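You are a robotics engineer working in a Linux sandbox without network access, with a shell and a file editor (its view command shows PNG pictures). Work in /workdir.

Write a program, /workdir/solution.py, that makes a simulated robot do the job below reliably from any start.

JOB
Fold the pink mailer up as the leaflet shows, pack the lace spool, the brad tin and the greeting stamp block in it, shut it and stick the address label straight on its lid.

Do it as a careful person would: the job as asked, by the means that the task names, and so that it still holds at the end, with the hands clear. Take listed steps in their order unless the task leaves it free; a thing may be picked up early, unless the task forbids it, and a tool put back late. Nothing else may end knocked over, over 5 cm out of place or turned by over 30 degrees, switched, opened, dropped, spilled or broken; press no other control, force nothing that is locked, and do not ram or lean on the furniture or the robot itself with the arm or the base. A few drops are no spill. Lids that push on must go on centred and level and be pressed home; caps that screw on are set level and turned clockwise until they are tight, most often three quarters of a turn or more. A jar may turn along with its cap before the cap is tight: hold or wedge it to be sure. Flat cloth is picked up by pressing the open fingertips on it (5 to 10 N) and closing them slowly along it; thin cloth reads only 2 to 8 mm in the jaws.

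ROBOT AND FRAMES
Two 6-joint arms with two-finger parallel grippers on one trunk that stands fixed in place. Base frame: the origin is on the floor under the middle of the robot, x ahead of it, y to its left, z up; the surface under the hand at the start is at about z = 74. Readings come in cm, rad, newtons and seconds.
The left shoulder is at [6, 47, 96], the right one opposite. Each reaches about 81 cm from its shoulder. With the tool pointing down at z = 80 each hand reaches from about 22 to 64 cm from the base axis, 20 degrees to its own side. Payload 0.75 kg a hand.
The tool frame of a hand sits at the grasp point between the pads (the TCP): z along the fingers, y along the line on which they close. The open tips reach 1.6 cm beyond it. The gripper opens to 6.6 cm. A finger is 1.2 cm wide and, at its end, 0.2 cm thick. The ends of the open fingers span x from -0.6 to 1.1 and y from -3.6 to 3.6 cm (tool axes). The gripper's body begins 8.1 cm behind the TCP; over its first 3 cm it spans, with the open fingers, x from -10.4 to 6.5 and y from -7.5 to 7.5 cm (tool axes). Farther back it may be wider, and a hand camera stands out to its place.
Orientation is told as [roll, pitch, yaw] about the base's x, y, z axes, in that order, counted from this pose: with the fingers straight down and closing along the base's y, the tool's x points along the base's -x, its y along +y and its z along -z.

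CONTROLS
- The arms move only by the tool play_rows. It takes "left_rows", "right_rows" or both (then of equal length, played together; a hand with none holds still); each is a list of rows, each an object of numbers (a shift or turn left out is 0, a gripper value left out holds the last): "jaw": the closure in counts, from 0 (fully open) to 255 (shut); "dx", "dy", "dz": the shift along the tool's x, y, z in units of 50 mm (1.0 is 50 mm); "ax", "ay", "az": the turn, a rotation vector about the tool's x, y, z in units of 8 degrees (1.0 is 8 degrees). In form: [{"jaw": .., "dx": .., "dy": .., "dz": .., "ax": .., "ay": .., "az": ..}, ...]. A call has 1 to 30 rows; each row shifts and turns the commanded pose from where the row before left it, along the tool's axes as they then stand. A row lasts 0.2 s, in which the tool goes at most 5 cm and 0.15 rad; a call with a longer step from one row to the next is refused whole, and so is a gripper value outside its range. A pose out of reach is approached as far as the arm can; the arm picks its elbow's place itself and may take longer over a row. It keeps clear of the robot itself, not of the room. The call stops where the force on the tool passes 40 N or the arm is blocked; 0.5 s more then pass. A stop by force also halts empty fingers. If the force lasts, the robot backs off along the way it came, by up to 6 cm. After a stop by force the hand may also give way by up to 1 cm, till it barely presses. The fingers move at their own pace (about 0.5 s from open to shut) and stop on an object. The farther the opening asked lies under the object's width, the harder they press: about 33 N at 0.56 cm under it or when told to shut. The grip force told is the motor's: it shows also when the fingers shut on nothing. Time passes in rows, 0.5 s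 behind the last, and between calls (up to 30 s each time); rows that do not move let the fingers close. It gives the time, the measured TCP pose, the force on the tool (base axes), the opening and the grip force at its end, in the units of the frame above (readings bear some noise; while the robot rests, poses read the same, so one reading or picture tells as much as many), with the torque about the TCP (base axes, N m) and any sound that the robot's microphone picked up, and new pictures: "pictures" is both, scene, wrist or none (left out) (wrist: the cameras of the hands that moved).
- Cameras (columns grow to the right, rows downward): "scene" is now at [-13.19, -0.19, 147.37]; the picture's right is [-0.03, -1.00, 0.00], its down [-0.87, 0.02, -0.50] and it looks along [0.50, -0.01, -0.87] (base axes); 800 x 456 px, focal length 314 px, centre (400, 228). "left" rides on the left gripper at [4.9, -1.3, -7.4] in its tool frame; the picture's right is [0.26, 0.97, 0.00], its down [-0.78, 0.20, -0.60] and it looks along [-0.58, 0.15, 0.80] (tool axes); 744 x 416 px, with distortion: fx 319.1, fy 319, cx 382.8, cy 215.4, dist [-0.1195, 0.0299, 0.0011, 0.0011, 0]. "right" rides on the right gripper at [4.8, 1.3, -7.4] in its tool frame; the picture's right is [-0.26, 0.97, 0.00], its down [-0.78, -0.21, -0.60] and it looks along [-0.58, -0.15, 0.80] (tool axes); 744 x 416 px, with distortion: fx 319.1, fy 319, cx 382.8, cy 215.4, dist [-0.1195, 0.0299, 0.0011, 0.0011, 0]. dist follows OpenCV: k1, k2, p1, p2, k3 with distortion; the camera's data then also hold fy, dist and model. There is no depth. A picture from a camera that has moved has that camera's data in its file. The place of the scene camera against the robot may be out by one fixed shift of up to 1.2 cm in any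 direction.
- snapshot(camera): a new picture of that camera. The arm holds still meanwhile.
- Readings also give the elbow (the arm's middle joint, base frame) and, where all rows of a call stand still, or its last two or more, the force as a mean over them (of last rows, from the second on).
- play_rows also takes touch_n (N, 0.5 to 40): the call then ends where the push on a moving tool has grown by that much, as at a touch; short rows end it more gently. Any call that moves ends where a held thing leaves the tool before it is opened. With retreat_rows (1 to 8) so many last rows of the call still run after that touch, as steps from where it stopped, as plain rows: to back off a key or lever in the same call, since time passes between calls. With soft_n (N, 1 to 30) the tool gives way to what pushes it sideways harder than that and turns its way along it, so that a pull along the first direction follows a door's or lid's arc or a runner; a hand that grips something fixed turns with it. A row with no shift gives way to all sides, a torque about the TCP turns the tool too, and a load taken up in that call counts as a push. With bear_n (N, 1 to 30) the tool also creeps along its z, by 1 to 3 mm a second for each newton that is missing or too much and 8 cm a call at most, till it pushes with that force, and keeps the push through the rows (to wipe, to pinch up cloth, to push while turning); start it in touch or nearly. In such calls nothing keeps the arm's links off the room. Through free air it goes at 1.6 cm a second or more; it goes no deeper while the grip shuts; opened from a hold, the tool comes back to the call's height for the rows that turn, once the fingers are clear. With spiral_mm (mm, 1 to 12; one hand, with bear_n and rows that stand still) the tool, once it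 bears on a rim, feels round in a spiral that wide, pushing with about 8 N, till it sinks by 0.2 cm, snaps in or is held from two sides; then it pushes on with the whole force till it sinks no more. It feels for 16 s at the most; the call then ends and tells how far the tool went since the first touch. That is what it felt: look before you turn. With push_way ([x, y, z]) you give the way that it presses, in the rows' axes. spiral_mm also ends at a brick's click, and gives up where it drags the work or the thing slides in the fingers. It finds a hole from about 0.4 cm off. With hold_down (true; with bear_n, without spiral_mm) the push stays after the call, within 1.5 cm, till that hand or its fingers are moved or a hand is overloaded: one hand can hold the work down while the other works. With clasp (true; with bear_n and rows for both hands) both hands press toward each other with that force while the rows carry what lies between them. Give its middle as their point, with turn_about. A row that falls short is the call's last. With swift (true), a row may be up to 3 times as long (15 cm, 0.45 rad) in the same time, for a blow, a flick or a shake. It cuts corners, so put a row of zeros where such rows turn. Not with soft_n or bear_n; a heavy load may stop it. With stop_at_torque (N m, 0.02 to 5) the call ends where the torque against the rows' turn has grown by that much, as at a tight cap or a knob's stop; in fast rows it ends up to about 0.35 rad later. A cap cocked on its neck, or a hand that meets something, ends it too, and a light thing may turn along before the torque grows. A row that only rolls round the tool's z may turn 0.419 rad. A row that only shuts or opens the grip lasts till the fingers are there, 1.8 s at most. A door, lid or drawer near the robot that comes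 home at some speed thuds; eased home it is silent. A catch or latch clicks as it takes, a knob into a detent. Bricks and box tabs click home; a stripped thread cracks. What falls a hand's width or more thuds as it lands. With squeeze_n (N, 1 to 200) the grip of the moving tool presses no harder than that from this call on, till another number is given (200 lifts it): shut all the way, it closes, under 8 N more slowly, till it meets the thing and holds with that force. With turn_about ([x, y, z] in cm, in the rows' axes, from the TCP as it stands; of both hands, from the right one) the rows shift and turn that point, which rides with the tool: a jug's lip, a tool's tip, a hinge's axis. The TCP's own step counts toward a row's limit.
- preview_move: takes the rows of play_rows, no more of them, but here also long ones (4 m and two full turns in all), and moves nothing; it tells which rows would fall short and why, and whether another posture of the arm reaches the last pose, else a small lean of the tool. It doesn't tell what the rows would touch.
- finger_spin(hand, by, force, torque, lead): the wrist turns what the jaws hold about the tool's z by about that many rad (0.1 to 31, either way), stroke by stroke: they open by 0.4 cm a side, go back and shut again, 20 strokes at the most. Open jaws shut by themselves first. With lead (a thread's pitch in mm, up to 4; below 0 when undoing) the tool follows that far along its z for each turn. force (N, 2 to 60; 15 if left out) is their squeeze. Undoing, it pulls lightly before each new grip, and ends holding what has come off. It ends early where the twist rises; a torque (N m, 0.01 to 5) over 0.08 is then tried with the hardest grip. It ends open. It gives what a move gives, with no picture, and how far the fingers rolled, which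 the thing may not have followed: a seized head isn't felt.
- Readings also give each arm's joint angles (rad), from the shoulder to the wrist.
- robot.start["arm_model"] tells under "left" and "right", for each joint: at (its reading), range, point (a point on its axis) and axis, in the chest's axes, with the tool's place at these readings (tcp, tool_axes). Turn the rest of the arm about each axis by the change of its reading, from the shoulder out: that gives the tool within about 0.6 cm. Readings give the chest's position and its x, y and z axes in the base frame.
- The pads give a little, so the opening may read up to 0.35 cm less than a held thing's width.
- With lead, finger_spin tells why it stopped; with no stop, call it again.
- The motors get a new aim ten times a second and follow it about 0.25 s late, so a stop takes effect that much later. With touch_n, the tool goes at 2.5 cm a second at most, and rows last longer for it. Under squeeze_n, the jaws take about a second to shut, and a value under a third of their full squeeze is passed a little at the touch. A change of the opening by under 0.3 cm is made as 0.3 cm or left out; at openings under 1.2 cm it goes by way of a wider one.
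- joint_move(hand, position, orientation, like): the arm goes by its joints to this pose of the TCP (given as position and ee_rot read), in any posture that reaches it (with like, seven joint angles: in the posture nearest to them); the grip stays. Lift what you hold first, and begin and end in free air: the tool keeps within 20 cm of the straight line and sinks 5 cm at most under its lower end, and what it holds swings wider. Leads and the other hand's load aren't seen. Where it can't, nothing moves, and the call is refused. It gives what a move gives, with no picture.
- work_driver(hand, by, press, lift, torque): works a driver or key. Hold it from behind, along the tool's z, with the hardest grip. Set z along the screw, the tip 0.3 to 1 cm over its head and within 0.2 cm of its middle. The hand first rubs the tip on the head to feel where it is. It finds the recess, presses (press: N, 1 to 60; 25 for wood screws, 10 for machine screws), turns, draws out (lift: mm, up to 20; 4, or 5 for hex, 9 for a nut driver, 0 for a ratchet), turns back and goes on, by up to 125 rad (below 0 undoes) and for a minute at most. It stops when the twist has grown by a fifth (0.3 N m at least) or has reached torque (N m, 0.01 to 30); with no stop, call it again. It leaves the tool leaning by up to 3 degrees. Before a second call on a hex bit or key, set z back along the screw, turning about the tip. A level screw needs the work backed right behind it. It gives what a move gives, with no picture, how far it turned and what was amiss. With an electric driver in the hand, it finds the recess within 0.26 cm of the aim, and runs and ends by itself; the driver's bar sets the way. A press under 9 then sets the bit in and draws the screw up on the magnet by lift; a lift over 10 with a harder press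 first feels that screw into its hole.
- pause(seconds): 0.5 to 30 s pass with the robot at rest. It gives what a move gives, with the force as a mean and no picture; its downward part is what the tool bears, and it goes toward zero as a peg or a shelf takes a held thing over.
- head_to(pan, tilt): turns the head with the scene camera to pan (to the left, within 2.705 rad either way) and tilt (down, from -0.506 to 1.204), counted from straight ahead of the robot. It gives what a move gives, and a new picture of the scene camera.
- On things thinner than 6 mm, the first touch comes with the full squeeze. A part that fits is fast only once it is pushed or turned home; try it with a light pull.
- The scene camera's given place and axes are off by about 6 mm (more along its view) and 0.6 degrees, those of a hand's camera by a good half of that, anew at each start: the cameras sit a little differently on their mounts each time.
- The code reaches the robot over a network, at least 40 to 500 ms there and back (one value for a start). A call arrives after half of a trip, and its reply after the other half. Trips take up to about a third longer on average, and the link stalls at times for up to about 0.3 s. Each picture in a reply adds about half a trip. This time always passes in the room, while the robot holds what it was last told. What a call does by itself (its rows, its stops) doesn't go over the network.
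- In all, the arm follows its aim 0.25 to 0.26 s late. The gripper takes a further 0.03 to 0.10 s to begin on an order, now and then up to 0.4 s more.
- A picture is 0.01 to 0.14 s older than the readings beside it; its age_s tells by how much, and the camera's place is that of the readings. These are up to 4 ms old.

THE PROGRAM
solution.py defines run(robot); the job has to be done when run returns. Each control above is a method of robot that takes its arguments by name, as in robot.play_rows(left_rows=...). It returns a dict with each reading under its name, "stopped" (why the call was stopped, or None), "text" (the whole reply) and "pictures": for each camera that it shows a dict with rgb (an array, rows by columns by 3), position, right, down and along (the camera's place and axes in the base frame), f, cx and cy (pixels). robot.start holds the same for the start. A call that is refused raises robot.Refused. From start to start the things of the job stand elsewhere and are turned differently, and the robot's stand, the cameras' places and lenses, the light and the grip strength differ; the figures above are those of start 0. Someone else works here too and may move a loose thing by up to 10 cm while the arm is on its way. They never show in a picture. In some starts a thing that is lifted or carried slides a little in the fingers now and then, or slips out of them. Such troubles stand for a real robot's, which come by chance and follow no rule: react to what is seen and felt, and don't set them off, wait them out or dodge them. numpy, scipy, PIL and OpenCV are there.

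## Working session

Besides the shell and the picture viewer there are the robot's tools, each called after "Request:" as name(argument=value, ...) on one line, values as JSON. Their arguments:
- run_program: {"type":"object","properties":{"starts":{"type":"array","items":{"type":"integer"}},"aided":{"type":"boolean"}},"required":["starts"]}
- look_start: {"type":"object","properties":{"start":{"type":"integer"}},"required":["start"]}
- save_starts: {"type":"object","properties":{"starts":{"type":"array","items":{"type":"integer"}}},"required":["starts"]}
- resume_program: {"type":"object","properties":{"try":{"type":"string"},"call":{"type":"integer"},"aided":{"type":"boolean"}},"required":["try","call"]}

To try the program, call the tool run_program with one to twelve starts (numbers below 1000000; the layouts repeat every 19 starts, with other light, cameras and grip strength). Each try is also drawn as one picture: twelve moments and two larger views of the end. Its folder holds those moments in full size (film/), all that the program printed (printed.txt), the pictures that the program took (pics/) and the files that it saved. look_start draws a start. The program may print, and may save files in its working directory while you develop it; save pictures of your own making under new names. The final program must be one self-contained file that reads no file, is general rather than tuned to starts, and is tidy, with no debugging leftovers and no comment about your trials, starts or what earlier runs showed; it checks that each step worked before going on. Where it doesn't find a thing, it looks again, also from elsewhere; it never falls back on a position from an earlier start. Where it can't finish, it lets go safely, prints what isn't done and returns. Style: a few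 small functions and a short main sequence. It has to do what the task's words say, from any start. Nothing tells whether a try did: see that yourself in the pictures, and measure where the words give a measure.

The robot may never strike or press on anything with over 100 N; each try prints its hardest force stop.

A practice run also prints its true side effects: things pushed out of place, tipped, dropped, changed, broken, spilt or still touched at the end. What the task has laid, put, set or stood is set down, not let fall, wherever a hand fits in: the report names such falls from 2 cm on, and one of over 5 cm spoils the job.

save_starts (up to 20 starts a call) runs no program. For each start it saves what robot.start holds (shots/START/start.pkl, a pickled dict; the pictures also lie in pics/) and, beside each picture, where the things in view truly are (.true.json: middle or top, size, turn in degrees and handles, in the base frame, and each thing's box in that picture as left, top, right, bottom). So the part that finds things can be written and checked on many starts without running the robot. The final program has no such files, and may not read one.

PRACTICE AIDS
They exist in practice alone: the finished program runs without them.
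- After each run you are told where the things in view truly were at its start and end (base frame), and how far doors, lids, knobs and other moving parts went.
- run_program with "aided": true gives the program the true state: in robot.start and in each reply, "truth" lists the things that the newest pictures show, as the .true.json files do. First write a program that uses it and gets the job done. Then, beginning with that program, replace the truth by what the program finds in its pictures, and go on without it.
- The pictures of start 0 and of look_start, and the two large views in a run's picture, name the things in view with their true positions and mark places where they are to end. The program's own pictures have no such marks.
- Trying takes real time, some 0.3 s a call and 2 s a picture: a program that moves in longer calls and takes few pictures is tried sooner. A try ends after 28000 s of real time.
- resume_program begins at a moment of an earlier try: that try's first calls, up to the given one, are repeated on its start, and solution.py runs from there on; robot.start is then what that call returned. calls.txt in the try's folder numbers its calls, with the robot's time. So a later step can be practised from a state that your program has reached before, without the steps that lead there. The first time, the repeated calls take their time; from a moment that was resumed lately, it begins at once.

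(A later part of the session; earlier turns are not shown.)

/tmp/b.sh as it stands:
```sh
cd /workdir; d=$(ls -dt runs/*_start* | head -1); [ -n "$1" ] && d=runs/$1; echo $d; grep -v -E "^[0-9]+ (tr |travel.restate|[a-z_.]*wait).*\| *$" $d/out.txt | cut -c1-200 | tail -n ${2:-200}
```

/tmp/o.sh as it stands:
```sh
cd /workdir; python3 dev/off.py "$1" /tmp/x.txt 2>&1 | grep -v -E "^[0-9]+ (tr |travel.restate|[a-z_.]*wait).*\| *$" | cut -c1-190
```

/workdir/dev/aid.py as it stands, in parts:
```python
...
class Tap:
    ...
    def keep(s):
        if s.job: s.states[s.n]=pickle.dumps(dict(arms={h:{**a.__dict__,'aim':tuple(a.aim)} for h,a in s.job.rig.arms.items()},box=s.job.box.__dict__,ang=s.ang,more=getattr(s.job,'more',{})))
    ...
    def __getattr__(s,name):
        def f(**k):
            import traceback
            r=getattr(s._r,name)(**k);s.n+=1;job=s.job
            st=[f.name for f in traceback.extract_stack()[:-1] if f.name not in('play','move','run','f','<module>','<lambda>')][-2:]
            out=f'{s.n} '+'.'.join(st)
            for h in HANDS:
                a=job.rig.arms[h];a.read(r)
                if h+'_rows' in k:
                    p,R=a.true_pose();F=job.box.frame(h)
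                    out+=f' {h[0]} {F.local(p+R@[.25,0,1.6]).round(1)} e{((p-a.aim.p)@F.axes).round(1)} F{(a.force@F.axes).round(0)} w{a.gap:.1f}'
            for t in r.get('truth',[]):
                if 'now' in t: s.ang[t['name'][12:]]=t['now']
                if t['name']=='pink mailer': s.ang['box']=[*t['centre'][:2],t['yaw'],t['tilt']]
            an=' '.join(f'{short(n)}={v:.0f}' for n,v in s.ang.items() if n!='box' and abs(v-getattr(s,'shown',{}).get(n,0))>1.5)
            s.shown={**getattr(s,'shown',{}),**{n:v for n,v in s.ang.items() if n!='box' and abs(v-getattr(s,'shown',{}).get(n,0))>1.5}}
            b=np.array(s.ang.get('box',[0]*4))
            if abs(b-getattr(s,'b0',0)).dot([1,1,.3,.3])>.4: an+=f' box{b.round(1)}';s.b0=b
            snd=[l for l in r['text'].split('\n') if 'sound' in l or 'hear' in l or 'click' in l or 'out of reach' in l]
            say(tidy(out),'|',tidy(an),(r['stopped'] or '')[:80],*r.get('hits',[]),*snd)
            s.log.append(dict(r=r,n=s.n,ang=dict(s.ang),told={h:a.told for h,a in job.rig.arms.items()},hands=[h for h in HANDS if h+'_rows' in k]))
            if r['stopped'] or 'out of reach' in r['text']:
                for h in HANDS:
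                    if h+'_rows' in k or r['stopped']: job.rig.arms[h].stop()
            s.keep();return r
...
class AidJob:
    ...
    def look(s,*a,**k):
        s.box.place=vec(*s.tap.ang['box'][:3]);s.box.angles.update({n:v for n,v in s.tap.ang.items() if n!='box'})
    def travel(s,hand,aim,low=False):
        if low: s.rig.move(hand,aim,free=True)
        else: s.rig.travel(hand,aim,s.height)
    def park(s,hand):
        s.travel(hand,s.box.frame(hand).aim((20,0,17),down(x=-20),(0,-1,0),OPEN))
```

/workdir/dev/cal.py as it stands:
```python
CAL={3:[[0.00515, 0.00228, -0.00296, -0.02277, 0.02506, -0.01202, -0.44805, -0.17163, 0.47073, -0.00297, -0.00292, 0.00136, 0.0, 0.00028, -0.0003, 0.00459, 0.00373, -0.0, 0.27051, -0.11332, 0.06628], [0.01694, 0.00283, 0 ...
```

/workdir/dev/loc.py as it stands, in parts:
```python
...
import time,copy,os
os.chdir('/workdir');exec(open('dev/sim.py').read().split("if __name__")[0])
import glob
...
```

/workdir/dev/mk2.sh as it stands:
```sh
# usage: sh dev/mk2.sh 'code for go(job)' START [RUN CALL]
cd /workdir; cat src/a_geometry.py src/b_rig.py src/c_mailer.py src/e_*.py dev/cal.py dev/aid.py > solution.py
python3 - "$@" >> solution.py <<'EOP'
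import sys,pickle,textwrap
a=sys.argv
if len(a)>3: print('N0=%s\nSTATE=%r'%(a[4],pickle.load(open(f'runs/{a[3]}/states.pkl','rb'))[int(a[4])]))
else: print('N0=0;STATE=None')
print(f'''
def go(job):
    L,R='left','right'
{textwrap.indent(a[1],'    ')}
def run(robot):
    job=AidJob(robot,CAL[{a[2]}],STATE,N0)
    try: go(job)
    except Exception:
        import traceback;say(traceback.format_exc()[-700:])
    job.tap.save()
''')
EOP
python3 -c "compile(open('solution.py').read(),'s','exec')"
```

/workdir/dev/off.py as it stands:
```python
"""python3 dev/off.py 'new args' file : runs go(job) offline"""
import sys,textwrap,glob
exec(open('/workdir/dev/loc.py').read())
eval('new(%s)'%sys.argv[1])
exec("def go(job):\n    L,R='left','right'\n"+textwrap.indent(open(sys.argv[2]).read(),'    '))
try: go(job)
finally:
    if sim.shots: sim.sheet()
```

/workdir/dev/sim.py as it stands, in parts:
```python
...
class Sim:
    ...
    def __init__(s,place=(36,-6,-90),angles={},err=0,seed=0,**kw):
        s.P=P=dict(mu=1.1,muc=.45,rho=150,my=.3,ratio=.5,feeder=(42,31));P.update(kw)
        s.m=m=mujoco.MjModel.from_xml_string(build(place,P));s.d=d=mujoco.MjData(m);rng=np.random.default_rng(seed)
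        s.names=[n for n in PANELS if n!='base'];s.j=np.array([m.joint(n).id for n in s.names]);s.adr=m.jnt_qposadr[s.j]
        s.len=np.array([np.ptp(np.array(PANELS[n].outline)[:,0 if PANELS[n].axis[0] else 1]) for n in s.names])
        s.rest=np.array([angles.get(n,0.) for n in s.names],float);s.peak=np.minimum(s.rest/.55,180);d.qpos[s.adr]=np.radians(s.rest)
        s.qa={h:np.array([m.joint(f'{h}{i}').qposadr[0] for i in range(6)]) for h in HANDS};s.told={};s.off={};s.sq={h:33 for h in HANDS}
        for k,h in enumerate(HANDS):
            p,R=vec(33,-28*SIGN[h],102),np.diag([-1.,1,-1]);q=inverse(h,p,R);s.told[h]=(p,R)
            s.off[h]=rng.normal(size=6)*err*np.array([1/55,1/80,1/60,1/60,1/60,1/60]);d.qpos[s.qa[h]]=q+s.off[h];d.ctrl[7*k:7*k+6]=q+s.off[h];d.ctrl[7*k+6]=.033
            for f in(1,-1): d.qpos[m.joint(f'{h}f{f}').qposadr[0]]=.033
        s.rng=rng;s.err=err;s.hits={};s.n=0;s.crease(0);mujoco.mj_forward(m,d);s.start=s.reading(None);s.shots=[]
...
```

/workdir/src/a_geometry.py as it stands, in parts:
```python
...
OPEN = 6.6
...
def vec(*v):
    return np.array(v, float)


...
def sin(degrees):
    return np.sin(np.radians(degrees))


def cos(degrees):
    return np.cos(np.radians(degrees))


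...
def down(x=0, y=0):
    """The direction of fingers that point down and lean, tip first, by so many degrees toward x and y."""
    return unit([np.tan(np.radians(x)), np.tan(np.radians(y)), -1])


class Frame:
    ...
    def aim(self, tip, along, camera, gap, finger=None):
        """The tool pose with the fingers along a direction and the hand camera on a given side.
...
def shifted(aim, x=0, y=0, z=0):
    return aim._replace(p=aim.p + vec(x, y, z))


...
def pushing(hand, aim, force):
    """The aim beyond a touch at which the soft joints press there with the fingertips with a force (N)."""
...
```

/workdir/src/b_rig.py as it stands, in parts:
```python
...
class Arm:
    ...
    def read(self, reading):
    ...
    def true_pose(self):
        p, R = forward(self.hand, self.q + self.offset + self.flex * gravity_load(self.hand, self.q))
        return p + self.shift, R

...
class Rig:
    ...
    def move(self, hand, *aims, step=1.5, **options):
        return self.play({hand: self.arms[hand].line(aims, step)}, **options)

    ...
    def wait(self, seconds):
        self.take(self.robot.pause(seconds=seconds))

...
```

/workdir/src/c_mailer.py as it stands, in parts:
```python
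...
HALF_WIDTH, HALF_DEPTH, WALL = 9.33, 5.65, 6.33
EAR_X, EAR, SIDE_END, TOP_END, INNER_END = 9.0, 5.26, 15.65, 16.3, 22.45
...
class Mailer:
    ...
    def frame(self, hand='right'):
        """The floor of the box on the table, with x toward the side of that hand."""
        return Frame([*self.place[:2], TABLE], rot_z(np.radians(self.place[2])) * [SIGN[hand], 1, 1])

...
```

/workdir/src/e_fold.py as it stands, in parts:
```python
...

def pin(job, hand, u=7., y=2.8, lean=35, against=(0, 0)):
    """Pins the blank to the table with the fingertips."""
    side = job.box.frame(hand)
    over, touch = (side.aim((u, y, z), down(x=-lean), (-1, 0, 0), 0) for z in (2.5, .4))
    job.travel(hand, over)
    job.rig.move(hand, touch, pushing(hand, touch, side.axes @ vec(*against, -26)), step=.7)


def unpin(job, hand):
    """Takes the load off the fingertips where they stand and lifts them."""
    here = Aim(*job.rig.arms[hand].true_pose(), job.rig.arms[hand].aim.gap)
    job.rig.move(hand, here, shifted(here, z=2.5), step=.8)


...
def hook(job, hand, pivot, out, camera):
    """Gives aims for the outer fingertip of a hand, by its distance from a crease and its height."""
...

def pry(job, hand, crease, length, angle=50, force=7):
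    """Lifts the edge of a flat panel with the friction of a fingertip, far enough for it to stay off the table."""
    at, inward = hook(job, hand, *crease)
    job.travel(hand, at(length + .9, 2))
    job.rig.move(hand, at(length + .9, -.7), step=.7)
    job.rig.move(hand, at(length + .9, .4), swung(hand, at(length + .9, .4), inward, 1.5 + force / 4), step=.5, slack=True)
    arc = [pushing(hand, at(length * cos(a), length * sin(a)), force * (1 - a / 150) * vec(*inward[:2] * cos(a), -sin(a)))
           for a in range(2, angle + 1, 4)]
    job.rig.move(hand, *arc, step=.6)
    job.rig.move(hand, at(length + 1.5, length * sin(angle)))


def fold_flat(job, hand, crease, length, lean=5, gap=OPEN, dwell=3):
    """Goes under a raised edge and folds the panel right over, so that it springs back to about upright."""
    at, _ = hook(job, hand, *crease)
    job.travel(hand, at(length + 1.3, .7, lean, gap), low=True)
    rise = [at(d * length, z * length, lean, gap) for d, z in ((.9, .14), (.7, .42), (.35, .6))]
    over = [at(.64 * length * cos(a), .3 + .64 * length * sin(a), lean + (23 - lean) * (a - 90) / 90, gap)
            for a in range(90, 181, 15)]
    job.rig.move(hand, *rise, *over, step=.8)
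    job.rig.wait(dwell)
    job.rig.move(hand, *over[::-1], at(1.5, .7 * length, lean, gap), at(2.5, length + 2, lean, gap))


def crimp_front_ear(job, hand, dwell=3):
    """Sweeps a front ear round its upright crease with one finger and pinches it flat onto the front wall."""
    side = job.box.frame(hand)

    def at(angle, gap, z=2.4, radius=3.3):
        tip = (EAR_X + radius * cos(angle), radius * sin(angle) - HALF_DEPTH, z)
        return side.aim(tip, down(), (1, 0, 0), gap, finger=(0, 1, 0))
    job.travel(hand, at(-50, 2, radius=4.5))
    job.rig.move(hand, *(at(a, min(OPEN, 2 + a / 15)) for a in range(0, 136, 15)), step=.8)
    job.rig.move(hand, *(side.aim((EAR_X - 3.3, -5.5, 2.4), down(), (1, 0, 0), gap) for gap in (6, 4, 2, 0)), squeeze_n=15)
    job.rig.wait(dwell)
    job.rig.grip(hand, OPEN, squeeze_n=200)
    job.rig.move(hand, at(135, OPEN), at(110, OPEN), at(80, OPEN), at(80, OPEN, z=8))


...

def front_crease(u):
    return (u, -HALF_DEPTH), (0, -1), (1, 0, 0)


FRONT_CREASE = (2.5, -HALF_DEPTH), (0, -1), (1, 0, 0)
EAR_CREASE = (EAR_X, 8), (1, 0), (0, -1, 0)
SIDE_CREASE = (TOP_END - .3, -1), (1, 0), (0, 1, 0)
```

Request:
resume_program(try="029_start0", call=19, aided=true)

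```text
start 0: the program ran to its end; ended at 63 s after 12 calls; force stops 0; side effects: swap box is still touched; picture: runs/031_start0/film.png
truly, at the start (base frame, cm): pink mailer middle [31.5, -7.0, 74.1], turned -54.0 degrees; lace spool middle [28.0, 34.5, 75.3], turned 88.0 degrees; pink mailer inside top [31.9, -6.8, 74.3], turned -54.0 degrees; brad tin middle [27.6, 25.1, 75.3], turned -92.0 degrees; greeting stamp block middle [32.8, 29.6, 75.3], turned -92.0 degrees; address label middle [39.6, 29.4, 82.0], turned -92.0 degrees; pink mailer back wall middle [38.6, -1.8, 74.1], turned to -0.0 degrees (shut 90.0, open 0.0); pink mailer left back ear middle [31.7, 7.4, 74.1], turned to 0.0 degrees (shut 90.0, open 0.0); pink mailer lid middle [45.6, 3.3, 74.1], turned to -0.0 degrees (shut 90.0, open 0.0); pink mailer left outer wall middle [24.1, 3.0, 74.1], turned to -0.0 degrees (shut 90.0, open 0.0); pink mailer right back ear middle [45.3, -11.1, 74.1], turned to 0.0 degrees (shut 90.0, open 0.0); pink mailer front wall middle [24.5, -12.2, 74.1], turned to 0.0 degrees (shut 90.0, open 0.0); pink mailer left lid wing middle [39.4, 11.8, 74.1], turned to 0.0 degrees (shut 90.0, open 0.0); pink mailer right outer wall middle [39.0, -17.1, 74.1], turned to -0.0 degrees (shut 90.0, open 0.0); pink mailer left wall top middle [22.1, 5.8, 74.1], turned to 0.0 degrees (shut 90.0, open 0.0); pink mailer right lid wing middle [51.9, -5.1, 74.1], turned to 0.0 degrees (shut 90.0, open 0.0)
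truly, at the end (base frame, cm): pink mailer middle [37.1, -5.2, 74.1], turned -87.0 degrees; lace spool middle [28.0, 34.5, 75.3], turned 88.0 degrees; pink mailer inside top [37.5, -5.2, 74.3], turned -87.0 degrees; brad tin middle [27.6, 25.1, 75.3], turned -92.0 degrees; greeting stamp block middle [32.8, 29.6, 75.3], turned -92.0 degrees; address label middle [39.6, 29.4, 82.0], turned -92.0 degrees; pink mailer left outer wall middle [36.5, 7.3, 74.2], turned to 0.0 degrees (shut 90.0, open 0.0); pink mailer front wall middle [28.4, -5.7, 74.2], turned to 0.7 degrees (shut 90.0, open 0.0); pink mailer left back ear middle [45.2, 6.7, 74.2], turned to 0.0 degrees (shut 90.0, open 0.0); pink mailer left front ear middle [27.9, 5.8, 74.2], turned to 0.0 degrees (shut 90.0, open 0.0); pink mailer back wall middle [45.9, -4.8, 74.2], turned to 0.0 degrees (shut 90.0, open 0.0); pink mailer left wall top middle [36.3, 10.8, 74.2], turned to -0.0 degrees (shut 90.0, open 0.0); pink mailer left inner wall middle [36.1, 14.2, 74.2], turned to -0.0 degrees (shut 90.0, open 0.0); pink mailer left lid wing middle [54.0, 6.2, 74.2], turned to 0.1 degrees (shut 90.0, open 0.0); pink mailer lid middle [54.6, -4.3, 74.2], turned to -0.0 degrees (shut 90.0, open 0.0); pink mailer right front ear middle [29.1, -17.1, 74.2], turned to 0.0 degrees (shut 90.0, open 0.0)
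truly, parts that move: pink mailer back wall turns from 90 (shut) to 0 (open) degrees: -0 at the start, -0 to -0 on the way, 0 at the end; pink mailer left back ear turns from 90 (shut) to 0 (open) degrees: 0 at the start, 0 to 0 on the way, 0 at the end; pink mailer lid turns from 90 (shut) to 0 (open) degrees: -0 at the start, -0 to -0 on the way, -0 at the end; pink mailer left outer wall turns from 90 (shut) to 0 (open) degrees: -0 at the start, -0 to -0 on the way, 0 at the end; pink mailer right back ear turns from 90 (shut) to 0 (open) degrees: 0 at the start, 0 to 0 on the way, 0 at the end; pink mailer front wall turns from 90 (shut) to 0 (open) degrees: 0 at the start, 0 to 14.3 on the way, 0.7 at the end; pink mailer left lid wing turns from 90 (shut) to 0 (open) degrees: 0 at the start, 0 to 0.1 on the way, 0.1 at the end; pink mailer right outer wall turns from 90 (shut) to 0 (open) degrees: -0 at the start, -0 to -0 on the way, 0 at the end
```

```bash
sh /tmp/b.sh
```

```text
runs/031_start0
## 14 0
20 tr r [-4 -9.8 2.1] e[0 -0.2 -0.1] F[0 1 2] w6.6 |  box[37.1 -5.2 -87 0] 
21 _run_code.go r [-4 -9.8 0.4] e[0 -0.2 0.8] F[10 -6 22] w6.6 |  
22 _run_code.go r [-3.2 -8.6 0.4] e[-1.7 -3.3 -0.3] F[0 -10 3] w6.6 |  
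23 _run_code.go r [-3.4 -8.5 0.4] e[-1.2 -4 -0.6] F[15 -19 9] w6.6 |  
   a 2 tip [ -3.36 -11.82   0.15] wall 0.1 edge y z -11.98 0.16
24 _run_code.go r [-3.4 -8.5 0.5] e[-1.2 -3.8 -0.8] F[3 -13 -3] w6.6 |  
   a 6 tip [ -3.36 -11.8    0.27] wall 1.3 edge y z -11.98 0.29
25 _run_code.go r [-3.4 -8.5 0.7] e[-1.1 -3.7 -0.9] F[2 -13 -5] w6.6 | fw=3 
   a 10 tip [ -3.35 -11.8    0.45] wall 2.8 edge y z -11.97 0.46
26 _run_code.go r [-3.4 -8.5 1] e[-1.1 -3.6 -1] F[2 -11 -4] w6.6 | fw=5 
   a 14 tip [ -3.36 -11.81   0.71] wall 5.3 edge y z -11.95 0.73
27 _run_code.go r [-3.4 -8.5 1.3] e[-1.1 -3.5 -0.9] F[2 -11 -5] w6.6 | fw=9 
   a 18 tip [ -3.37 -11.76   1.07] wall 8.8 edge y z -11.91 1.12
28 _run_code.go r [-3.4 -8.4 1.7] e[-1.1 -3.3 -0.8] F[2 -11 -5] w6.6 | fw=12 
   a 22 tip [ -3.36 -11.69   1.46] wall 12.4 edge y z -11.83 1.51
29 _run_code.go r [-3.4 -8.4 1.9] e[-1.1 -3.2 -0.9] F[1 -10 -6] w6.6 | fw=14 
   a 26 tip [ -3.37 -11.64   1.69] wall 14.3 edge y z -11.78 1.71
30 _run_code.go r [-3.3 -7 2.9] e[-0.9 -1.8 -0.2] F[-1 0 -3] w6.6 | fw=1 
   a 30 tip [ -3.28 -10.24   2.64] wall 0.7 edge y z -11.98 0.23
31 _run_code.go r [-4 -10.2 4.2] e[0 0 -0.1] F[-5 4 -3] w6.6 |  
```

```bash
cd /workdir; python3 - <<'E'
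s=open('src/e_fold.py').read()
a=s.index('def crimp_front_ear(')
s=s[:a]+'''def fold_front_wall(job, hand, dwell=3):
    """Shovels a finger under the raised ear to get under the front wall, and folds that right over."""
    side = job.box.frame(hand)

    def at(u, angle, lean=50, radius=3.9):
        tip = (u, -HALF_DEPTH - radius * cos(angle) - .4 * sin(angle), .55 + radius * sin(angle))
        return side.aim(tip, down(x=-lean), (0, -1, 0), OPEN, finger=(1, 0, 0))
    job.travel(hand, at(EAR_X + EAR + 1, 2), low=True)
    job.rig.move(hand, at(EAR_X + 1, 0), at(EAR_X, 5), at(EAR_X - .8, 15), at(EAR_X - 1.3, 30), step=.6)
    over = [at(7.5, a) for a in (45, 60, 75, 90)] + [at(7, a, 50 - (a - 90) / 3) for a in range(105, 181, 15)]
    job.rig.move(hand, *over, step=.8)
    job.rig.wait(dwell)
    job.rig.move(hand, *over[:2:-1], at(7.5, 70, radius=5), at(7.5, 75, radius=9))


'''+s[a:]
a=s.index('def front_crease');b=s.index('EAR_CREASE = (EAR_X, 8)')
s=s[:a]+"FRONT_EAR_CREASE = (EAR_X, -8), (1, 0), (0, -1, 0)\n"+s[b:]
open('src/e_fold.py','w').write(s)
s=open('dev/aid.py').read()
s=s.replace("r=getattr(s._r,name)(**k);s.n+=1;job=s.job\n","r=getattr(s._r,name)(**k);s.n+=1;job=s.job\n            if name=='snapshot': s.keep();return r\n")
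open('dev/aid.py','w').write(s)
E
cat > /tmp/x.txt <<'E'
job.park(R);pin(job,L,u=4,y=2);job.look()
pry(job,R,FRONT_EAR_CREASE,EAR);job.look()
fold_front_wall(job,R);job.look()
E
sh /tmp/o.sh "err=.1,place=(37,-5,-88),my=1.2,mu=.6" | grep -v "^ "; sh dev/mk2.sh "$(cat /tmp/x.txt)" 0 026_start0 16
```

```text
1 tr r [22.9 -5 26.4] e[0.1 0 0] F[0 0 0] w6.6 |  box[37 -5 -88 0] 
7 go.pin l [4 2.1 0.6] e[-2 1.6 4.1] F[0 0 28] w-0.3 |  
9 go.pry r [11.8 -8.2 0.3] e[0 -0.2 0.7] F[1 -1 13] w6.6 |  force
10 go.pry r [11 -9.3 0.3] e[1.1 1.3 -0.4] F[8 4 7] w6.6 |  
11 go.pry r [9.5 -8.5 4.1] e[0.7 -0.2 -0.1] F[5 -3 3] w6.6 | rfe=45 
12 go.pry r [12.6 -8 4.2] e[0.1 0 -0.2] F[0 0 0] w6.6 | rfe=18 
13 fold_front_wall.travel r [13.3 -9.8 3.2] e[0.2 -0.2 -0.1] F[0 0 0] w6.6 |  
14 go.fold_front_wall r [7 -9.4 3.6] e[1.4 -0.2 -1.4] F[10 -3 -5] w6.7 | fw=13 rfe=41 box[36.9 -5 -88.9 0] 
15 go.fold_front_wall r [4.2 -1.5 1.6] e[0.3 0.3 -0.1] F[1 0 0] w6.6 | fw=41 rfe=93 
17 go.fold_front_wall r [5.4 -8.3 11.7] e[0 0.1 -0.1] F[0 0 0] w6.6 | fw=44 rfe=49 
```

Request:
resume_program(try="026_start0", call=16, aided=true)

```text
start 0: the program ran to its end; ended at 74 s after 13 calls; force stops 1, the hardest at 40 N; side effects: swap box is still touched; picture: runs/032_start0/film.png
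truly, at the start (base frame, cm): pink mailer middle [31.5, -7.0, 74.1], turned -54.0 degrees; lace spool middle [28.0, 34.5, 75.3], turned 88.0 degrees; pink mailer inside top [31.9, -6.8, 74.3], turned -54.0 degrees; brad tin middle [27.6, 25.1, 75.3], turned -92.0 degrees; greeting stamp block middle [32.8, 29.6, 75.3], turned -92.0 degrees; address label middle [39.6, 29.4, 82.0], turned -92.0 degrees; pink mailer back wall middle [38.6, -1.8, 74.1], turned to -0.0 degrees (shut 90.0, open 0.0); pink mailer left back ear middle [31.7, 7.4, 74.1], turned to 0.0 degrees (shut 90.0, open 0.0); pink mailer lid middle [45.6, 3.3, 74.1], turned to -0.0 degrees (shut 90.0, open 0.0); pink mailer left outer wall middle [24.1, 3.0, 74.1], turned to -0.0 degrees (shut 90.0, open 0.0); pink mailer right back ear middle [45.3, -11.1, 74.1], turned to 0.0 degrees (shut 90.0, open 0.0); pink mailer front wall middle [24.5, -12.2, 74.1], turned to 0.0 degrees (shut 90.0, open 0.0); pink mailer left lid wing middle [39.4, 11.8, 74.1], turned to 0.0 degrees (shut 90.0, open 0.0); pink mailer right outer wall middle [39.0, -17.1, 74.1], turned to -0.0 degrees (shut 90.0, open 0.0); pink mailer left wall top middle [22.1, 5.8, 74.1], turned to 0.0 degrees (shut 90.0, open 0.0); pink mailer right lid wing middle [51.9, -5.1, 74.1], turned to 0.0 degrees (shut 90.0, open 0.0)
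truly, at the end (base frame, cm): pink mailer middle [37.2, -4.7, 74.2], turned -89.0 degrees; lace spool middle [28.0, 34.5, 75.3], turned 88.0 degrees; pink mailer inside top [37.6, -4.7, 74.3], turned -89.0 degrees; brad tin middle [27.6, 25.1, 75.3], turned -92.0 degrees; greeting stamp block middle [32.8, 29.6, 75.3], turned -92.0 degrees; address label middle [39.6, 29.4, 82.0], turned -92.0 degrees; pink mailer left outer wall middle [36.9, 7.7, 74.2], turned to 0.0 degrees (shut 90.0, open 0.0); pink mailer back wall middle [46.0, -4.5, 74.1], turned to -0.0 degrees (shut 90.0, open 0.0); pink mailer left back ear middle [45.6, 7.0, 74.2], turned to 0.0 degrees (shut 90.0, open 0.0); pink mailer left wall top middle [36.8, 11.2, 74.2], turned to -0.0 degrees (shut 90.0, open 0.0); pink mailer front wall middle [28.4, -5.0, 74.2], turned to 0.0 degrees (shut 90.0, open 0.0); pink mailer left front ear middle [28.3, 6.5, 74.2], turned to 0.0 degrees (shut 90.0, open 0.0); pink mailer right front ear middle [28.8, -16.5, 74.2], turned to 0.4 degrees (shut 90.0, open 0.0); pink mailer left inner wall middle [36.7, 14.7, 74.2], turned to -0.0 degrees (shut 90.0, open 0.0); pink mailer lid middle [54.7, -4.3, 74.2], turned to 0.0 degrees (shut 90.0, open 0.0); pink mailer right outer wall middle [37.5, -17.2, 74.2], turned to 0.0 degrees (shut 90.0, open 0.0)
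truly, parts that move: pink mailer back wall turns from 90 (shut) to 0 (open) degrees: -0 at the start, -0 to -0 on the way, -0 at the end; pink mailer left back ear turns from 90 (shut) to 0 (open) degrees: 0 at the start, 0 to 0 on the way, 0 at the end; pink mailer lid turns from 90 (shut) to 0 (open) degrees: -0 at the start, -0 to -0 on the way, 0 at the end; pink mailer left outer wall turns from 90 (shut) to 0 (open) degrees: -0 at the start, -0 to -0 on the way, 0 at the end; pink mailer right back ear turns from 90 (shut) to 0 (open) degrees: 0 at the start, 0 to 0 on the way, 0 at the end; pink mailer front wall turns from 90 (shut) to 0 (open) degrees: 0 at the start, 0 to 0 on the way, 0 at the end; pink mailer left lid wing turns from 90 (shut) to 0 (open) degrees: 0 at the start, 0 to 0.1 on the way, 0.1 at the end; pink mailer right outer wall turns from 90 (shut) to 0 (open) degrees: -0 at the start, -0 to -0 on the way, 0 at the end
```

```bash
sh /tmp/b.sh
```

```text
runs/032_start0
17 tr r [19.9 -0.2 17] e[-0.1 -0.2 0] F[-2 5 -1] w6.6 |  box[37.1 -5.2 -87 0] 
19 go.pin l [4 2.2 0.6] e[-2.1 1.8 4.2] F[-5 2 27] w0.0 |  
21 go.pry r [11.8 -8.1 0.4] e[-0.1 -0.1 0.9] F[9 -8 32] w6.6 |  
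22 go.pry r [10.7 -9.7 0.4] e[0.8 0.8 -0.3] F[-2 0 5] w6.6 |  box[37 -5.1 -88 0] stopped in row 10 (left hand): the force on the tool passed its limit at 40 N (t
23 go.pry r [8.6 -7.7 5] e[-0.2 0.6 0.8] F[0 0 -4] w6.6 |  box[37.2 -4.7 -89 0] 
24 go.pry r [12.3 -7.4 5.1] e[-0.2 0.5 0.7] F[-4 3 -3] w6.6 |  
25 fold_front_wall.travel r [13 -9.1 3.6] e[-0.2 0.5 0.4] F[0 1 2] w6.6 |  
26 go.fold_front_wall r [5.3 -8.6 6] e[-0.2 0.6 1] F[1 -1 -4] w6.6 |  
27 go.fold_front_wall r [3.7 -1.2 2.4] e[-0.1 0.5 0.7] F[3 -5 1] w6.6 |  
29 go.fold_front_wall r [5.3 -7.9 12.7] e[0 0.4 0.9] F[-2 3 -4] w6.6 |  
```

```bash
cd /workdir; python3 - <<'E'
s=open('src/e_fold.py').read()
a=s.index('def fold_front_wall(');b=s.index('def crimp_front_ear(')
s=s[:a]+'''def lift_front_wall(job, hand, force=6):
    """Shovels a finger under the raised ear up to its crease and lifts the front wall from there."""
    side = job.box.frame(hand)

    def at(u, angle, radius=4.4):
        tip = (u, -HALF_DEPTH - radius * cos(angle), .3 + radius * sin(angle))
        return side.aim(tip, down(x=-52), (0, -1, 0), OPEN, finger=(1, 0, 0))
    job.travel(hand, at(EAR_X + EAR + 1, 4), low=True)
    job.rig.move(hand, at(EAR_X + 3, 2), at(EAR_X + 1, 0), step=.8)
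    for a in range(0, 66, 8):
        job.rig.move(hand, pushing(hand, at(EAR_X, a), side.axes @ vec(-force, 4 * sin(a), 4 * cos(a))), step=.6)
    job.rig.move(hand, at(EAR_X + 2, 45), at(EAR_X + EAR + 1, 25), step=.8)


'''+s[b:]
s=s.replace("vec(*against, -26)","vec(*against, -20)")
open('src/e_fold.py','w').write(s)
E
cat > /tmp/x.txt <<'E'
job.park(R);pin(job,L,u=4,y=1);job.look()
pry(job,R,FRONT_EAR_CREASE,EAR);job.look()
lift_front_wall(job,R);job.look()
E
sh /tmp/o.sh "err=.1,place=(37,-5,-88),my=1.2,mu=.6" | grep -v "^ "; sh dev/mk2.sh "$(cat /tmp/x.txt)" 0 026_start0 16
```

```text
1 tr r [22.9 -5 26.4] e[0.1 0 0] F[0 0 0] w6.6 |  box[37 -5 -88 0] 
7 go.pin l [4 1.1 0.6] e[-1.5 1.2 3.2] F[0 0 22] w-0.3 |  
9 go.pry r [11.8 -8.2 0.3] e[0 -0.2 0.7] F[1 -1 13] w6.6 |  force
10 go.pry r [11 -9.3 0.3] e[1.1 1.3 -0.4] F[8 4 7] w6.6 |  
11 go.pry r [9.5 -8.5 4.1] e[0.7 -0.1 -0.1] F[4 -3 3] w6.6 | rfe=45 
12 go.pry r [12.6 -8 4.2] e[0.1 0 -0.2] F[0 0 0] w6.6 | rfe=18 
13 lift_front_wall.travel r [13.4 -10.3 3.2] e[0.1 -0.3 0] F[0 0 0] w6.6 |  
14 go.lift_front_wall r [8.2 -9.9 2.8] e[0.3 0.2 -0.1] F[3 0 4] w6.6 | rfe=29 
15 go.lift_front_wall r [6.8 -10 3.1] e[0.7 0.2 -0.5] F[3 0 -3] w6.6 | fw=7 rfe=36 
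16 go.lift_front_wall r [6.8 -10.1 3.5] e[0.6 0 -0.7] F[1 0 -5] w6.6 | fw=14 rfe=37 
17 go.lift_front_wall r [6.7 -9.9 4.4] e[0.5 -0.1 -0.4] F[1 -1 -4] w6.6 | fw=27 
18 go.lift_front_wall r [6.7 -9.8 5] e[0.4 -0.3 -0.4] F[1 -2 -3] w6.6 | fw=35 
19 go.lift_front_wall r [6.6 -9.4 5.5] e[0.3 -0.2 -0.4] F[1 -3 -2] w6.6 | fw=45 
20 go.lift_front_wall r [6.6 -9.2 6.1] e[0.3 -0.5 -0.3] F[4 -3 -2] w6.6 | fw=51 rfe=35 
21 go.lift_front_wall r [6.5 -8.8 6.4] e[0.1 -0.6 -0.4] F[1 -3 -2] w6.6 | fw=59 
22 go.lift_front_wall r [6.5 -8 6.9] e[0.1 -0.3 -0.3] F[1 -3 -2] w6.6 | fw=70 rfe=29 
23 go.lift_front_wall r [6.5 -7.6 7.1] e[0 -0.5 -0.4] F[1 -3 -1] w6.6 | fw=75 rfe=27 
24 go.lift_front_wall r [13.4 -9.5 4.7] e[0.2 0.1 -0.1] F[0 0 0] w6.6 | fw=34 rfe=18 
```

Request:
resume_program(try="026_start0", call=16, aided=true)

```text
start 0: the program ran to its end; ended at 75 s after 20 calls; force stops 1, the hardest at 40 N; side effects: swap box is still touched; picture: runs/033_start0/film.png
truly, at the start (base frame, cm): pink mailer middle [31.5, -7.0, 74.1], turned -54.0 degrees; lace spool middle [28.0, 34.5, 75.3], turned 88.0 degrees; pink mailer inside top [31.9, -6.8, 74.3], turned -54.0 degrees; brad tin middle [27.6, 25.1, 75.3], turned -92.0 degrees; greeting stamp block middle [32.8, 29.6, 75.3], turned -92.0 degrees; address label middle [39.6, 29.4, 82.0], turned -92.0 degrees; pink mailer back wall middle [38.6, -1.8, 74.1], turned to -0.0 degrees (shut 90.0, open 0.0); pink mailer left back ear middle [31.7, 7.4, 74.1], turned to 0.0 degrees (shut 90.0, open 0.0); pink mailer lid middle [45.6, 3.3, 74.1], turned to -0.0 degrees (shut 90.0, open 0.0); pink mailer left outer wall middle [24.1, 3.0, 74.1], turned to -0.0 degrees (shut 90.0, open 0.0);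 pink mailer right back ear middle [45.3, -11.1, 74.1], turned to 0.0 degrees (shut 90.0, open 0.0); pink mailer front wall middle [24.5, -12.2, 74.1], turned to 0.0 degrees (shut 90.0, open 0.0); pink mailer left lid wing middle [39.4, 11.8, 74.1], turned to 0.0 degrees (shut 90.0, open 0.0); pink mailer right outer wall middle [39.0, -17.1, 74.1], turned to -0.0 degrees (shut 90.0, open 0.0); pink mailer left wall top middle [22.1, 5.8, 74.1], turned to 0.0 degrees (shut 90.0, open 0.0); pink mailer right lid wing middle [51.9, -5.1, 74.1], turned to 0.0 degrees (shut 90.0, open 0.0)
truly, at the end (base frame, cm): pink mailer middle [36.9, -3.9, 74.2], turned -95.0 degrees; lace spool middle [28.0, 34.5, 75.3], turned 88.0 degrees; pink mailer inside top [37.3, -3.9, 74.3], turned -95.0 degrees; brad tin middle [27.6, 25.1, 75.3], turned -92.0 degrees; greeting stamp block middle [32.8, 29.6, 75.3], turned -92.0 degrees; address label middle [39.6, 29.4, 82.0], turned -92.0 degrees; pink mailer right front ear middle [27.3, -14.6, 74.2], turned to -0.0 degrees (shut 90.0, open 0.0); pink mailer left outer wall middle [37.9, 8.5, 74.2], turned to -0.0 degrees (shut 90.0, open 0.0); pink mailer back wall middle [45.7, -4.6, 74.1], turned to -0.0 degrees (shut 90.0, open 0.0); pink mailer right wall top middle [35.6, -19.8, 74.1], turned to -0.0 degrees (shut 90.0, open 0.0); pink mailer right inner wall middle [35.3, -23.3, 74.2], turned to 0.0 degrees (shut 90.0, open 0.0); pink mailer right outer wall middle [35.8, -16.4, 74.2], turned to -0.0 degrees (shut 90.0, open 0.0); pink mailer front wall middle [28.1, -3.2, 74.2], turned to 0.0 degrees (shut 90.0, open 0.0); pink mailer left back ear middle [46.5, 6.8, 74.2], turned to 0.1 degrees (shut 90.0, open 0.0); pink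 mailer left wall top middle [38.2, 12.0, 74.1], turned to 0.0 degrees (shut 90.0, open 0.0); pink mailer left front ear middle [29.2, 8.3, 74.2], turned to 0.0 degrees (shut 90.0, open 0.0)
truly, parts that move: pink mailer back wall turns from 90 (shut) to 0 (open) degrees: -0 at the start, -0 to -0 on the way, -0 at the end; pink mailer left back ear turns from 90 (shut) to 0 (open) degrees: 0 at the start, 0 to 0.1 on the way, 0.1 at the end; pink mailer lid turns from 90 (shut) to 0 (open) degrees: -0 at the start, -0 to -0 on the way, 0 at the end; pink mailer left outer wall turns from 90 (shut) to 0 (open) degrees: -0 at the start, -0 to -0 on the way, -0 at the end; pink mailer right back ear turns from 90 (shut) to 0 (open) degrees: 0 at the start, 0 to 0 on the way, 0 at the end; pink mailer front wall turns from 90 (shut) to 0 (open) degrees: 0 at the start, 0 to 0 on the way, 0 at the end; pink mailer left lid wing turns from 90 (shut) to 0 (open) degrees: 0 at the start, 0 to 0.1 on the way, 0.1 at the end; pink mailer right outer wall turns from 90 (shut) to 0 (open) degrees: -0 at the start, -0 to 0.1 on the way, -0 at the end
```

```bash
sh /tmp/b.sh
```

```text
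runs/033_start0
17 tr r [20 -0.1 17.1] e[0 -0.1 0.1] F[-2 5 -1] w6.6 |  box[37.1 -5.2 -87 0] 
19 go.pin l [3.9 1.3 0.6] e[-1.6 1.4 3.2] F[-4 3 25] w0.0 |  
21 go.pry r [12 -8.2 0.4] e[0.1 -0.2 0.8] F[10 -9 34] w6.6 |  
22 go.pry r [10.7 -9.8 0.4] e[0.8 0.7 -0.3] F[4 4 4] w6.6 |  box[36.9 -5.1 -88 0] 
23 go.pry r [8.7 -8.2 4.4] e[-0.1 0.1 0.2] F[0 0 -4] w6.6 |  
24 go.pry r [12.4 -7.9 4.5] e[-0.1 0.1 0.2] F[-3 4 -3] w6.6 |  
25 lift_front_wall.travel r [13.2 -10.1 3.1] e[0 0 -0.1] F[-2 1 1] w6.6 |  
26 go.lift_front_wall r [11.2 -8.9 2.9] e[3.3 1.1 0] F[-2 0 2] w6.6 |  box[36.7 -4.6 -93 0] stopped in row 6 (left hand): the force on the tool passed its limit at 40 N (th
27 go.lift_front_wall r [6.3 -9.9 4] e[0.2 0.3 0.4] F[2 -3 1] w6.6 |  box[36.9 -3.9 -95 0] 
28 go.lift_front_wall r [6 -9.6 5.1] e[-0.1 0.5 0.8] F[-1 2 -4] w6.6 |  
29 go.lift_front_wall r [6.2 -9.5 5.6] e[0 0.3 0.8] F[-2 0 -4] w6.6 |  
30 go.lift_front_wall r [6.2 -9.1 6.2] e[0 0.5 0.8] F[0 0 -4] w6.6 |  
31 go.lift_front_wall r [6.3 -8.7 6.8] e[0 0.4 0.8] F[0 -1 -2] w6.6 |  
32 go.lift_front_wall r [6.3 -8.3 7.2] e[0 0.4 0.8] F[0 0 -3] w6.6 |  
33 go.lift_front_wall r [6.4 -7.6 7.7] e[0.1 0.6 0.9] F[0 1 -4] w6.6 |  
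34 go.lift_front_wall r [6.4 -7.3 8.1] e[0 0.3 0.9] F[0 -1 -3] w6.6 |  
35 go.lift_front_wall r [6.4 -6.8 8.4] e[0 0.4 0.9] F[1 0 -4] w6.6 |  
36 go.lift_front_wall r [13.3 -9.5 5.1] e[0.1 0.1 0.4] F[-1 1 1] w6.6 |  
```

```bash
cd /workdir; python3 - <<'E'
s=open('src/e_fold.py').read()
a=s.index('def pry(');b=s.index('def fold_flat')
s=s[:a]+'''def pry(job, hand, crease, length, angle=55, force=7):
    """Lifts the edge of a flat panel with the friction of a fingertip, far enough for it to stay off the table."""
    at, inward = hook(job, hand, *crease)
    arm = job.rig.arms[hand]

    def astray(aim):
        p, R = arm.true_pose()
        tip = vec(.25, -np.sign(aim.R[:, 1] @ inward) * OPEN / 2, 1.6)
        return p + R @ tip - aim.p - aim.R @ tip
    job.travel(hand, at(length + 1, 2))
    job.rig.move(hand, at(length + 1, -.5), step=.7)
    table = astray(at(length + 1, 0))[2]
    job.rig.move(hand, at(length + 1, table - .2), pushing(hand, at(length - .4, table - .2), force * inward), step=.4)
    edge = astray(at(length, 0))
    arc = [pushing(hand, shifted(at(length * cos(a), length * sin(a)), *edge),
                   force * (1 - a / 150) * vec(*inward[:2] * cos(a), -sin(a))) for a in range(2, angle + 1, 4)]
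    job.rig.move(hand, *arc, step=.6)
    job.rig.move(hand, at(length + 1.5, length * sin(angle)))


'''+s[b:]
s=s.replace("vec(*against, -20)","vec(*against, -16)")
open('src/e_fold.py','w').write(s)
E
cat > /tmp/x.txt <<'E'
job.park(R);pin(job,L,u=1,y=0);job.look()
pry(job,R,FRONT_EAR_CREASE,EAR);job.look()
lift_front_wall(job,R);job.look()
E
sh /tmp/o.sh "err=.1,place=(37,-5,-88),my=1.2,mu=.6" | grep -v "^ " | head -9; sh dev/mk2.sh "$(cat /tmp/x.txt)" 0 026_start0 16
```

```text
1 tr r [22.9 -5 26.4] e[0.1 0 0] F[0 0 0] w6.6 |  box[37 -5 -88 0] 
7 go.pin l [1 0.1 0.6] e[-1.3 1 2.8] F[0 0 18] w-0.3 |  
9 go.pry r [11.9 -8.2 0.3] e[0 -0.2 0.5] F[1 -1 13] w6.6 |  force
10 go.pry r [11 -7.9 0.3] e[1.5 0.4 -0.2] F[13 -3 10] w6.7 |  
11 go.pry r [9.1 -8 4.5] e[0.5 0.2 0] F[2 0 1] w6.6 | rfe=50 
12 go.pry r [12.6 -8 4.4] e[0.2 0 -0.2] F[0 0 0] w6.6 | rfe=20 
13 lift_front_wall.travel r [13.4 -10.3 3.2] e[0.1 -0.3 0] F[0 0 0] w6.6 |  
14 go.lift_front_wall r [8.2 -9.9 2.8] e[0.2 0.1 -0.1] F[3 0 4] w6.6 | rfe=29 
15 go.lift_front_wall r [6.8 -10 3.1] e[0.6 0.3 -0.5] F[7 -1 -3] w6.6 | fw=5 rfe=35 
```

Request:
resume_program(try="026_start0", call=16, aided=true)

```text
start 0: the program ran to its end; ended at 73 s after 20 calls; force stops 0; side effects: swap box is still touched; picture: runs/034_start0/film.png
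truly, at the start (base frame, cm): pink mailer middle [31.5, -7.0, 74.1], turned -54.0 degrees; lace spool middle [28.0, 34.5, 75.3], turned 88.0 degrees; pink mailer inside top [31.9, -6.8, 74.3], turned -54.0 degrees; brad tin middle [27.6, 25.1, 75.3], turned -92.0 degrees; greeting stamp block middle [32.8, 29.6, 75.3], turned -92.0 degrees; address label middle [39.6, 29.4, 82.0], turned -92.0 degrees; pink mailer back wall middle [38.6, -1.8, 74.1], turned to -0.0 degrees (shut 90.0, open 0.0); pink mailer left back ear middle [31.7, 7.4, 74.1], turned to 0.0 degrees (shut 90.0, open 0.0); pink mailer lid middle [45.6, 3.3, 74.1], turned to -0.0 degrees (shut 90.0, open 0.0); pink mailer left outer wall middle [24.1, 3.0, 74.1], turned to -0.0 degrees (shut 90.0, open 0.0); pink mailer right back ear middle [45.3, -11.1, 74.1], turned to 0.0 degrees (shut 90.0, open 0.0); pink mailer front wall middle [24.5, -12.2, 74.1], turned to 0.0 degrees (shut 90.0, open 0.0); pink mailer left lid wing middle [39.4, 11.8, 74.1], turned to 0.0 degrees (shut 90.0, open 0.0); pink mailer right outer wall middle [39.0, -17.1, 74.1], turned to -0.0 degrees (shut 90.0, open 0.0); pink mailer left wall top middle [22.1, 5.8, 74.1], turned to 0.0 degrees (shut 90.0, open 0.0); pink mailer right lid wing middle [51.9, -5.1, 74.1], turned to 0.0 degrees (shut 90.0, open 0.0)
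truly, at the end (base frame, cm): pink mailer middle [37.0, -5.2, 74.1], turned -88.0 degrees; lace spool middle [28.0, 34.5, 75.3], turned 88.0 degrees; pink mailer inside top [37.4, -5.2, 74.3], turned -88.0 degrees; brad tin middle [27.6, 25.1, 75.3], turned -92.0 degrees; greeting stamp block middle [32.8, 29.6, 75.3], turned -92.0 degrees; address label middle [39.6, 29.4, 82.0], turned -92.0 degrees; pink mailer right front ear middle [30.0, -16.7, 76.7], turned to 24.7 degrees (shut 90.0, open 0.0); pink mailer front wall middle [28.8, -5.5, 75.9], turned to 34.9 degrees (shut 90.0, open 0.0); pink mailer back wall middle [45.8, -4.8, 74.2], turned to 0.0 degrees (shut 90.0, open 0.0); pink mailer right wall top middle [37.7, -21.1, 74.2], turned to -0.0 degrees (shut 90.0, open 0.0); pink mailer left outer wall middle [36.5, 7.3, 74.2], turned to 0.0 degrees (shut 90.0, open 0.0); pink mailer right outer wall middle [37.5, -17.7, 74.2], turned to 0.0 degrees (shut 90.0, open 0.0); pink mailer right inner wall middle [37.8, -24.6, 74.2], turned to -0.0 degrees (shut 90.0, open 0.0); pink mailer left front ear middle [28.5, 6.0, 75.9], turned to 0.0 degrees (shut 90.0, open 0.0); pink mailer left back ear middle [45.2, 6.7, 74.2], turned to 0.0 degrees (shut 90.0, open 0.0); pink mailer left wall top middle [36.4, 10.8, 74.2], turned to -0.0 degrees (shut 90.0, open 0.0)
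truly, parts that move: pink mailer back wall turns from 90 (shut) to 0 (open) degrees: -0 at the start, -0 to -0 on the way, 0 at the end; pink mailer left back ear turns from 90 (shut) to 0 (open) degrees: 0 at the start, 0 to 0 on the way, 0 at the end; pink mailer lid turns from 90 (shut) to 0 (open) degrees: -0 at the start, -0 to -0 on the way, 0 at the end; pink mailer left outer wall turns from 90 (shut) to 0 (open) degrees: -0 at the start, -0 to -0 on the way, 0 at the end; pink mailer right back ear turns from 90 (shut) to 0 (open) degrees: 0 at the start, 0 to 0 on the way, 0 at the end; pink mailer front wall turns from 90 (shut) to 0 (open) degrees: 0 at the start, 0 to 72.9 on the way, 34.9 at the end; pink mailer left lid wing turns from 90 (shut) to 0 (open) degrees: 0 at the start, 0 to 0.1 on the way, 0.1 at the end; pink mailer right outer wall turns from 90 (shut) to 0 (open) degrees: -0 at the start, -0 to -0 on the way, 0 at the end
```

```bash
sh /tmp/b.sh
```

```text
runs/034_start0
17 tr r [19.9 -0.2 17] e[-0.1 -0.2 0] F[-2 5 -1] w6.6 |  box[37.1 -5.2 -87 0] 
19 go.pin l [1 0.2 0.6] e[-1.4 1.1 2.8] F[-2 1 20] w0.0 |  
21 go.pry r [11.9 -8.2 0.4] e[-0.1 -0.2 0.6] F[6 -6 28] w6.6 |  
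22 go.pry r [10.9 -7.8 0.4] e[1.4 0.5 -0.1] F[15 -6 14] w6.6 |  
23 go.pry r [8.8 -7.8 4.8] e[0.3 0.4 0.3] F[4 0 0] w6.6 | rfe=55 
24 go.pry r [12.4 -7.9 4.8] e[-0.1 0.1 0.2] F[-3 3 -3] w6.6 | rfe=24 
25 lift_front_wall.travel r [13.3 -10.1 3] e[0 0 -0.2] F[-1 1 1] w6.6 |  
26 go.lift_front_wall r [9 -9 2.9] e[1 1 0] F[10 -4 11] w6.5 |  
27 go.lift_front_wall r [6.9 -9.8 3.1] e[0.8 0.5 -0.5] F[9 -2 -3] w6.6 | fw=5 rfe=38 
28 go.lift_front_wall r [6.8 -9.8 3.5] e[0.7 0.3 -0.6] F[3 3 -12] w6.6 | fw=12 
29 go.lift_front_wall r [6.9 -9.8 4] e[0.7 0.1 -0.8] F[2 2 -13] w6.6 | fw=19 box[37 -5.2 -88 0] 
30 go.lift_front_wall r [6.9 -9.5 4.5] e[0.6 0 -0.8] F[4 -1 -13] w6.6 | fw=28 rfe=41 
31 go.lift_front_wall r [6.9 -9.2 5.1] e[0.5 0 -0.8] F[3 -1 -12] w6.6 | fw=39 
32 go.lift_front_wall r [6.9 -9 5.6] e[0.5 -0.2 -0.8] F[4 -2 -12] w6.6 | fw=47 
33 go.lift_front_wall r [6.9 -8.6 6.1] e[0.5 -0.3 -0.8] F[4 -3 -12] w6.6 | fw=56 
34 go.lift_front_wall r [6.8 -8.1 6.4] e[0.4 -0.4 -0.8] F[5 -4 -9] w6.6 | fw=64 rfe=39 
35 go.lift_front_wall r [6.8 -7.7 6.7] e[0.3 -0.5 -0.7] F[5 -3 -9] w6.6 | fw=73 rfe=37 
36 go.lift_front_wall r [13.1 -9.7 4.7] e[-0.1 0 -0.1] F[-1 0 1] w6.6 | fw=35 rfe=25 
```

```bash
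cd /workdir; python3 - <<'E'
s=open('src/e_fold.py').read()
a=s.index('def fold_flat(');b=s.index('def lift_front_wall(')
s=s[:a]+'''def fold_flat(job, hand, crease, length, angle, lean=5, gap=OPEN, dwell=3):
    """Goes under an edge that stands at some angle and folds the panel right over; it springs back to about upright."""
    at, _ = hook(job, hand, *crease)
    rise = [(length * cos(a), max(.7, length * (sin(a) - .36))) for a in np.linspace(angle, 75, 4)]
    over = [at(.64 * length * cos(a), .3 + .64 * length * sin(a), lean + (23 - lean) * (a - 90) / 90, gap)
            for a in range(90, 181, 15)]
    job.travel(hand, at(rise[0][0] + 1.5, rise[0][1], lean, gap))
    job.rig.move(hand, *(at(*place, lean, gap) for place in rise), *over, step=.8)
    job.rig.wait(dwell)
    job.rig.move(hand, *over[::-1], at(1.5, .7 * length, lean, gap), at(2.5, length + 2, lean, gap))


'''+s[b:]
s=s.replace('''    for a in range(0, 66, 8):
        job.rig.move(hand, pushing(hand, at(EAR_X, a), side.axes @ vec(-force, 4 * sin(a), 4 * cos(a))), step=.6)
''','''    job.rig.move(hand, *(pushing(hand, at(EAR_X, a), side.axes @ vec(-force, 6 * sin(a), 6 * cos(a)))
                         for a in range(0, 61, 5)), step=.6)
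''').replace("at(EAR_X + 3, 2), at(EAR_X + 1, 0), step=.8","at(EAR_X + 3, 4), at(EAR_X + 1, 3), step=.8")
s=s.replace("FRONT_EAR_CREASE =","FRONT_CREASE = (2.5, -HALF_DEPTH), (0, -1), (1, 0, 0)\nFRONT_EAR_CREASE =")
s=s.replace("against=(0, 0)):","force=(0, 0, -16)):").replace("side.axes @ vec(*against, -16)","side.axes @ force")
open('src/e_fold.py','w').write(s)
s=open('dev/sim.py').read()
s=s.replace("mu=1.1,muc=.45,rho=150,my=.3","mu=.75,muc=.5,rho=150,my=1.7")
open('dev/sim.py','w').write(s)
E
cat > /tmp/x.txt <<'E'
unpin(job,L);pin(job,L,u=6,y=2.4,force=(0,-3,-17));job.look()
fold_flat(job,R,FRONT_CREASE,WALL,35);job.look()
job.tap.snapshot(camera='scene')
crimp_front_ear(job,R);job.look()
job.tap.snapshot(camera='scene')
E
sh dev/mk2.sh "$(cat /tmp/x.txt)" 0 034_start0 36
```

```text
(no output)
```

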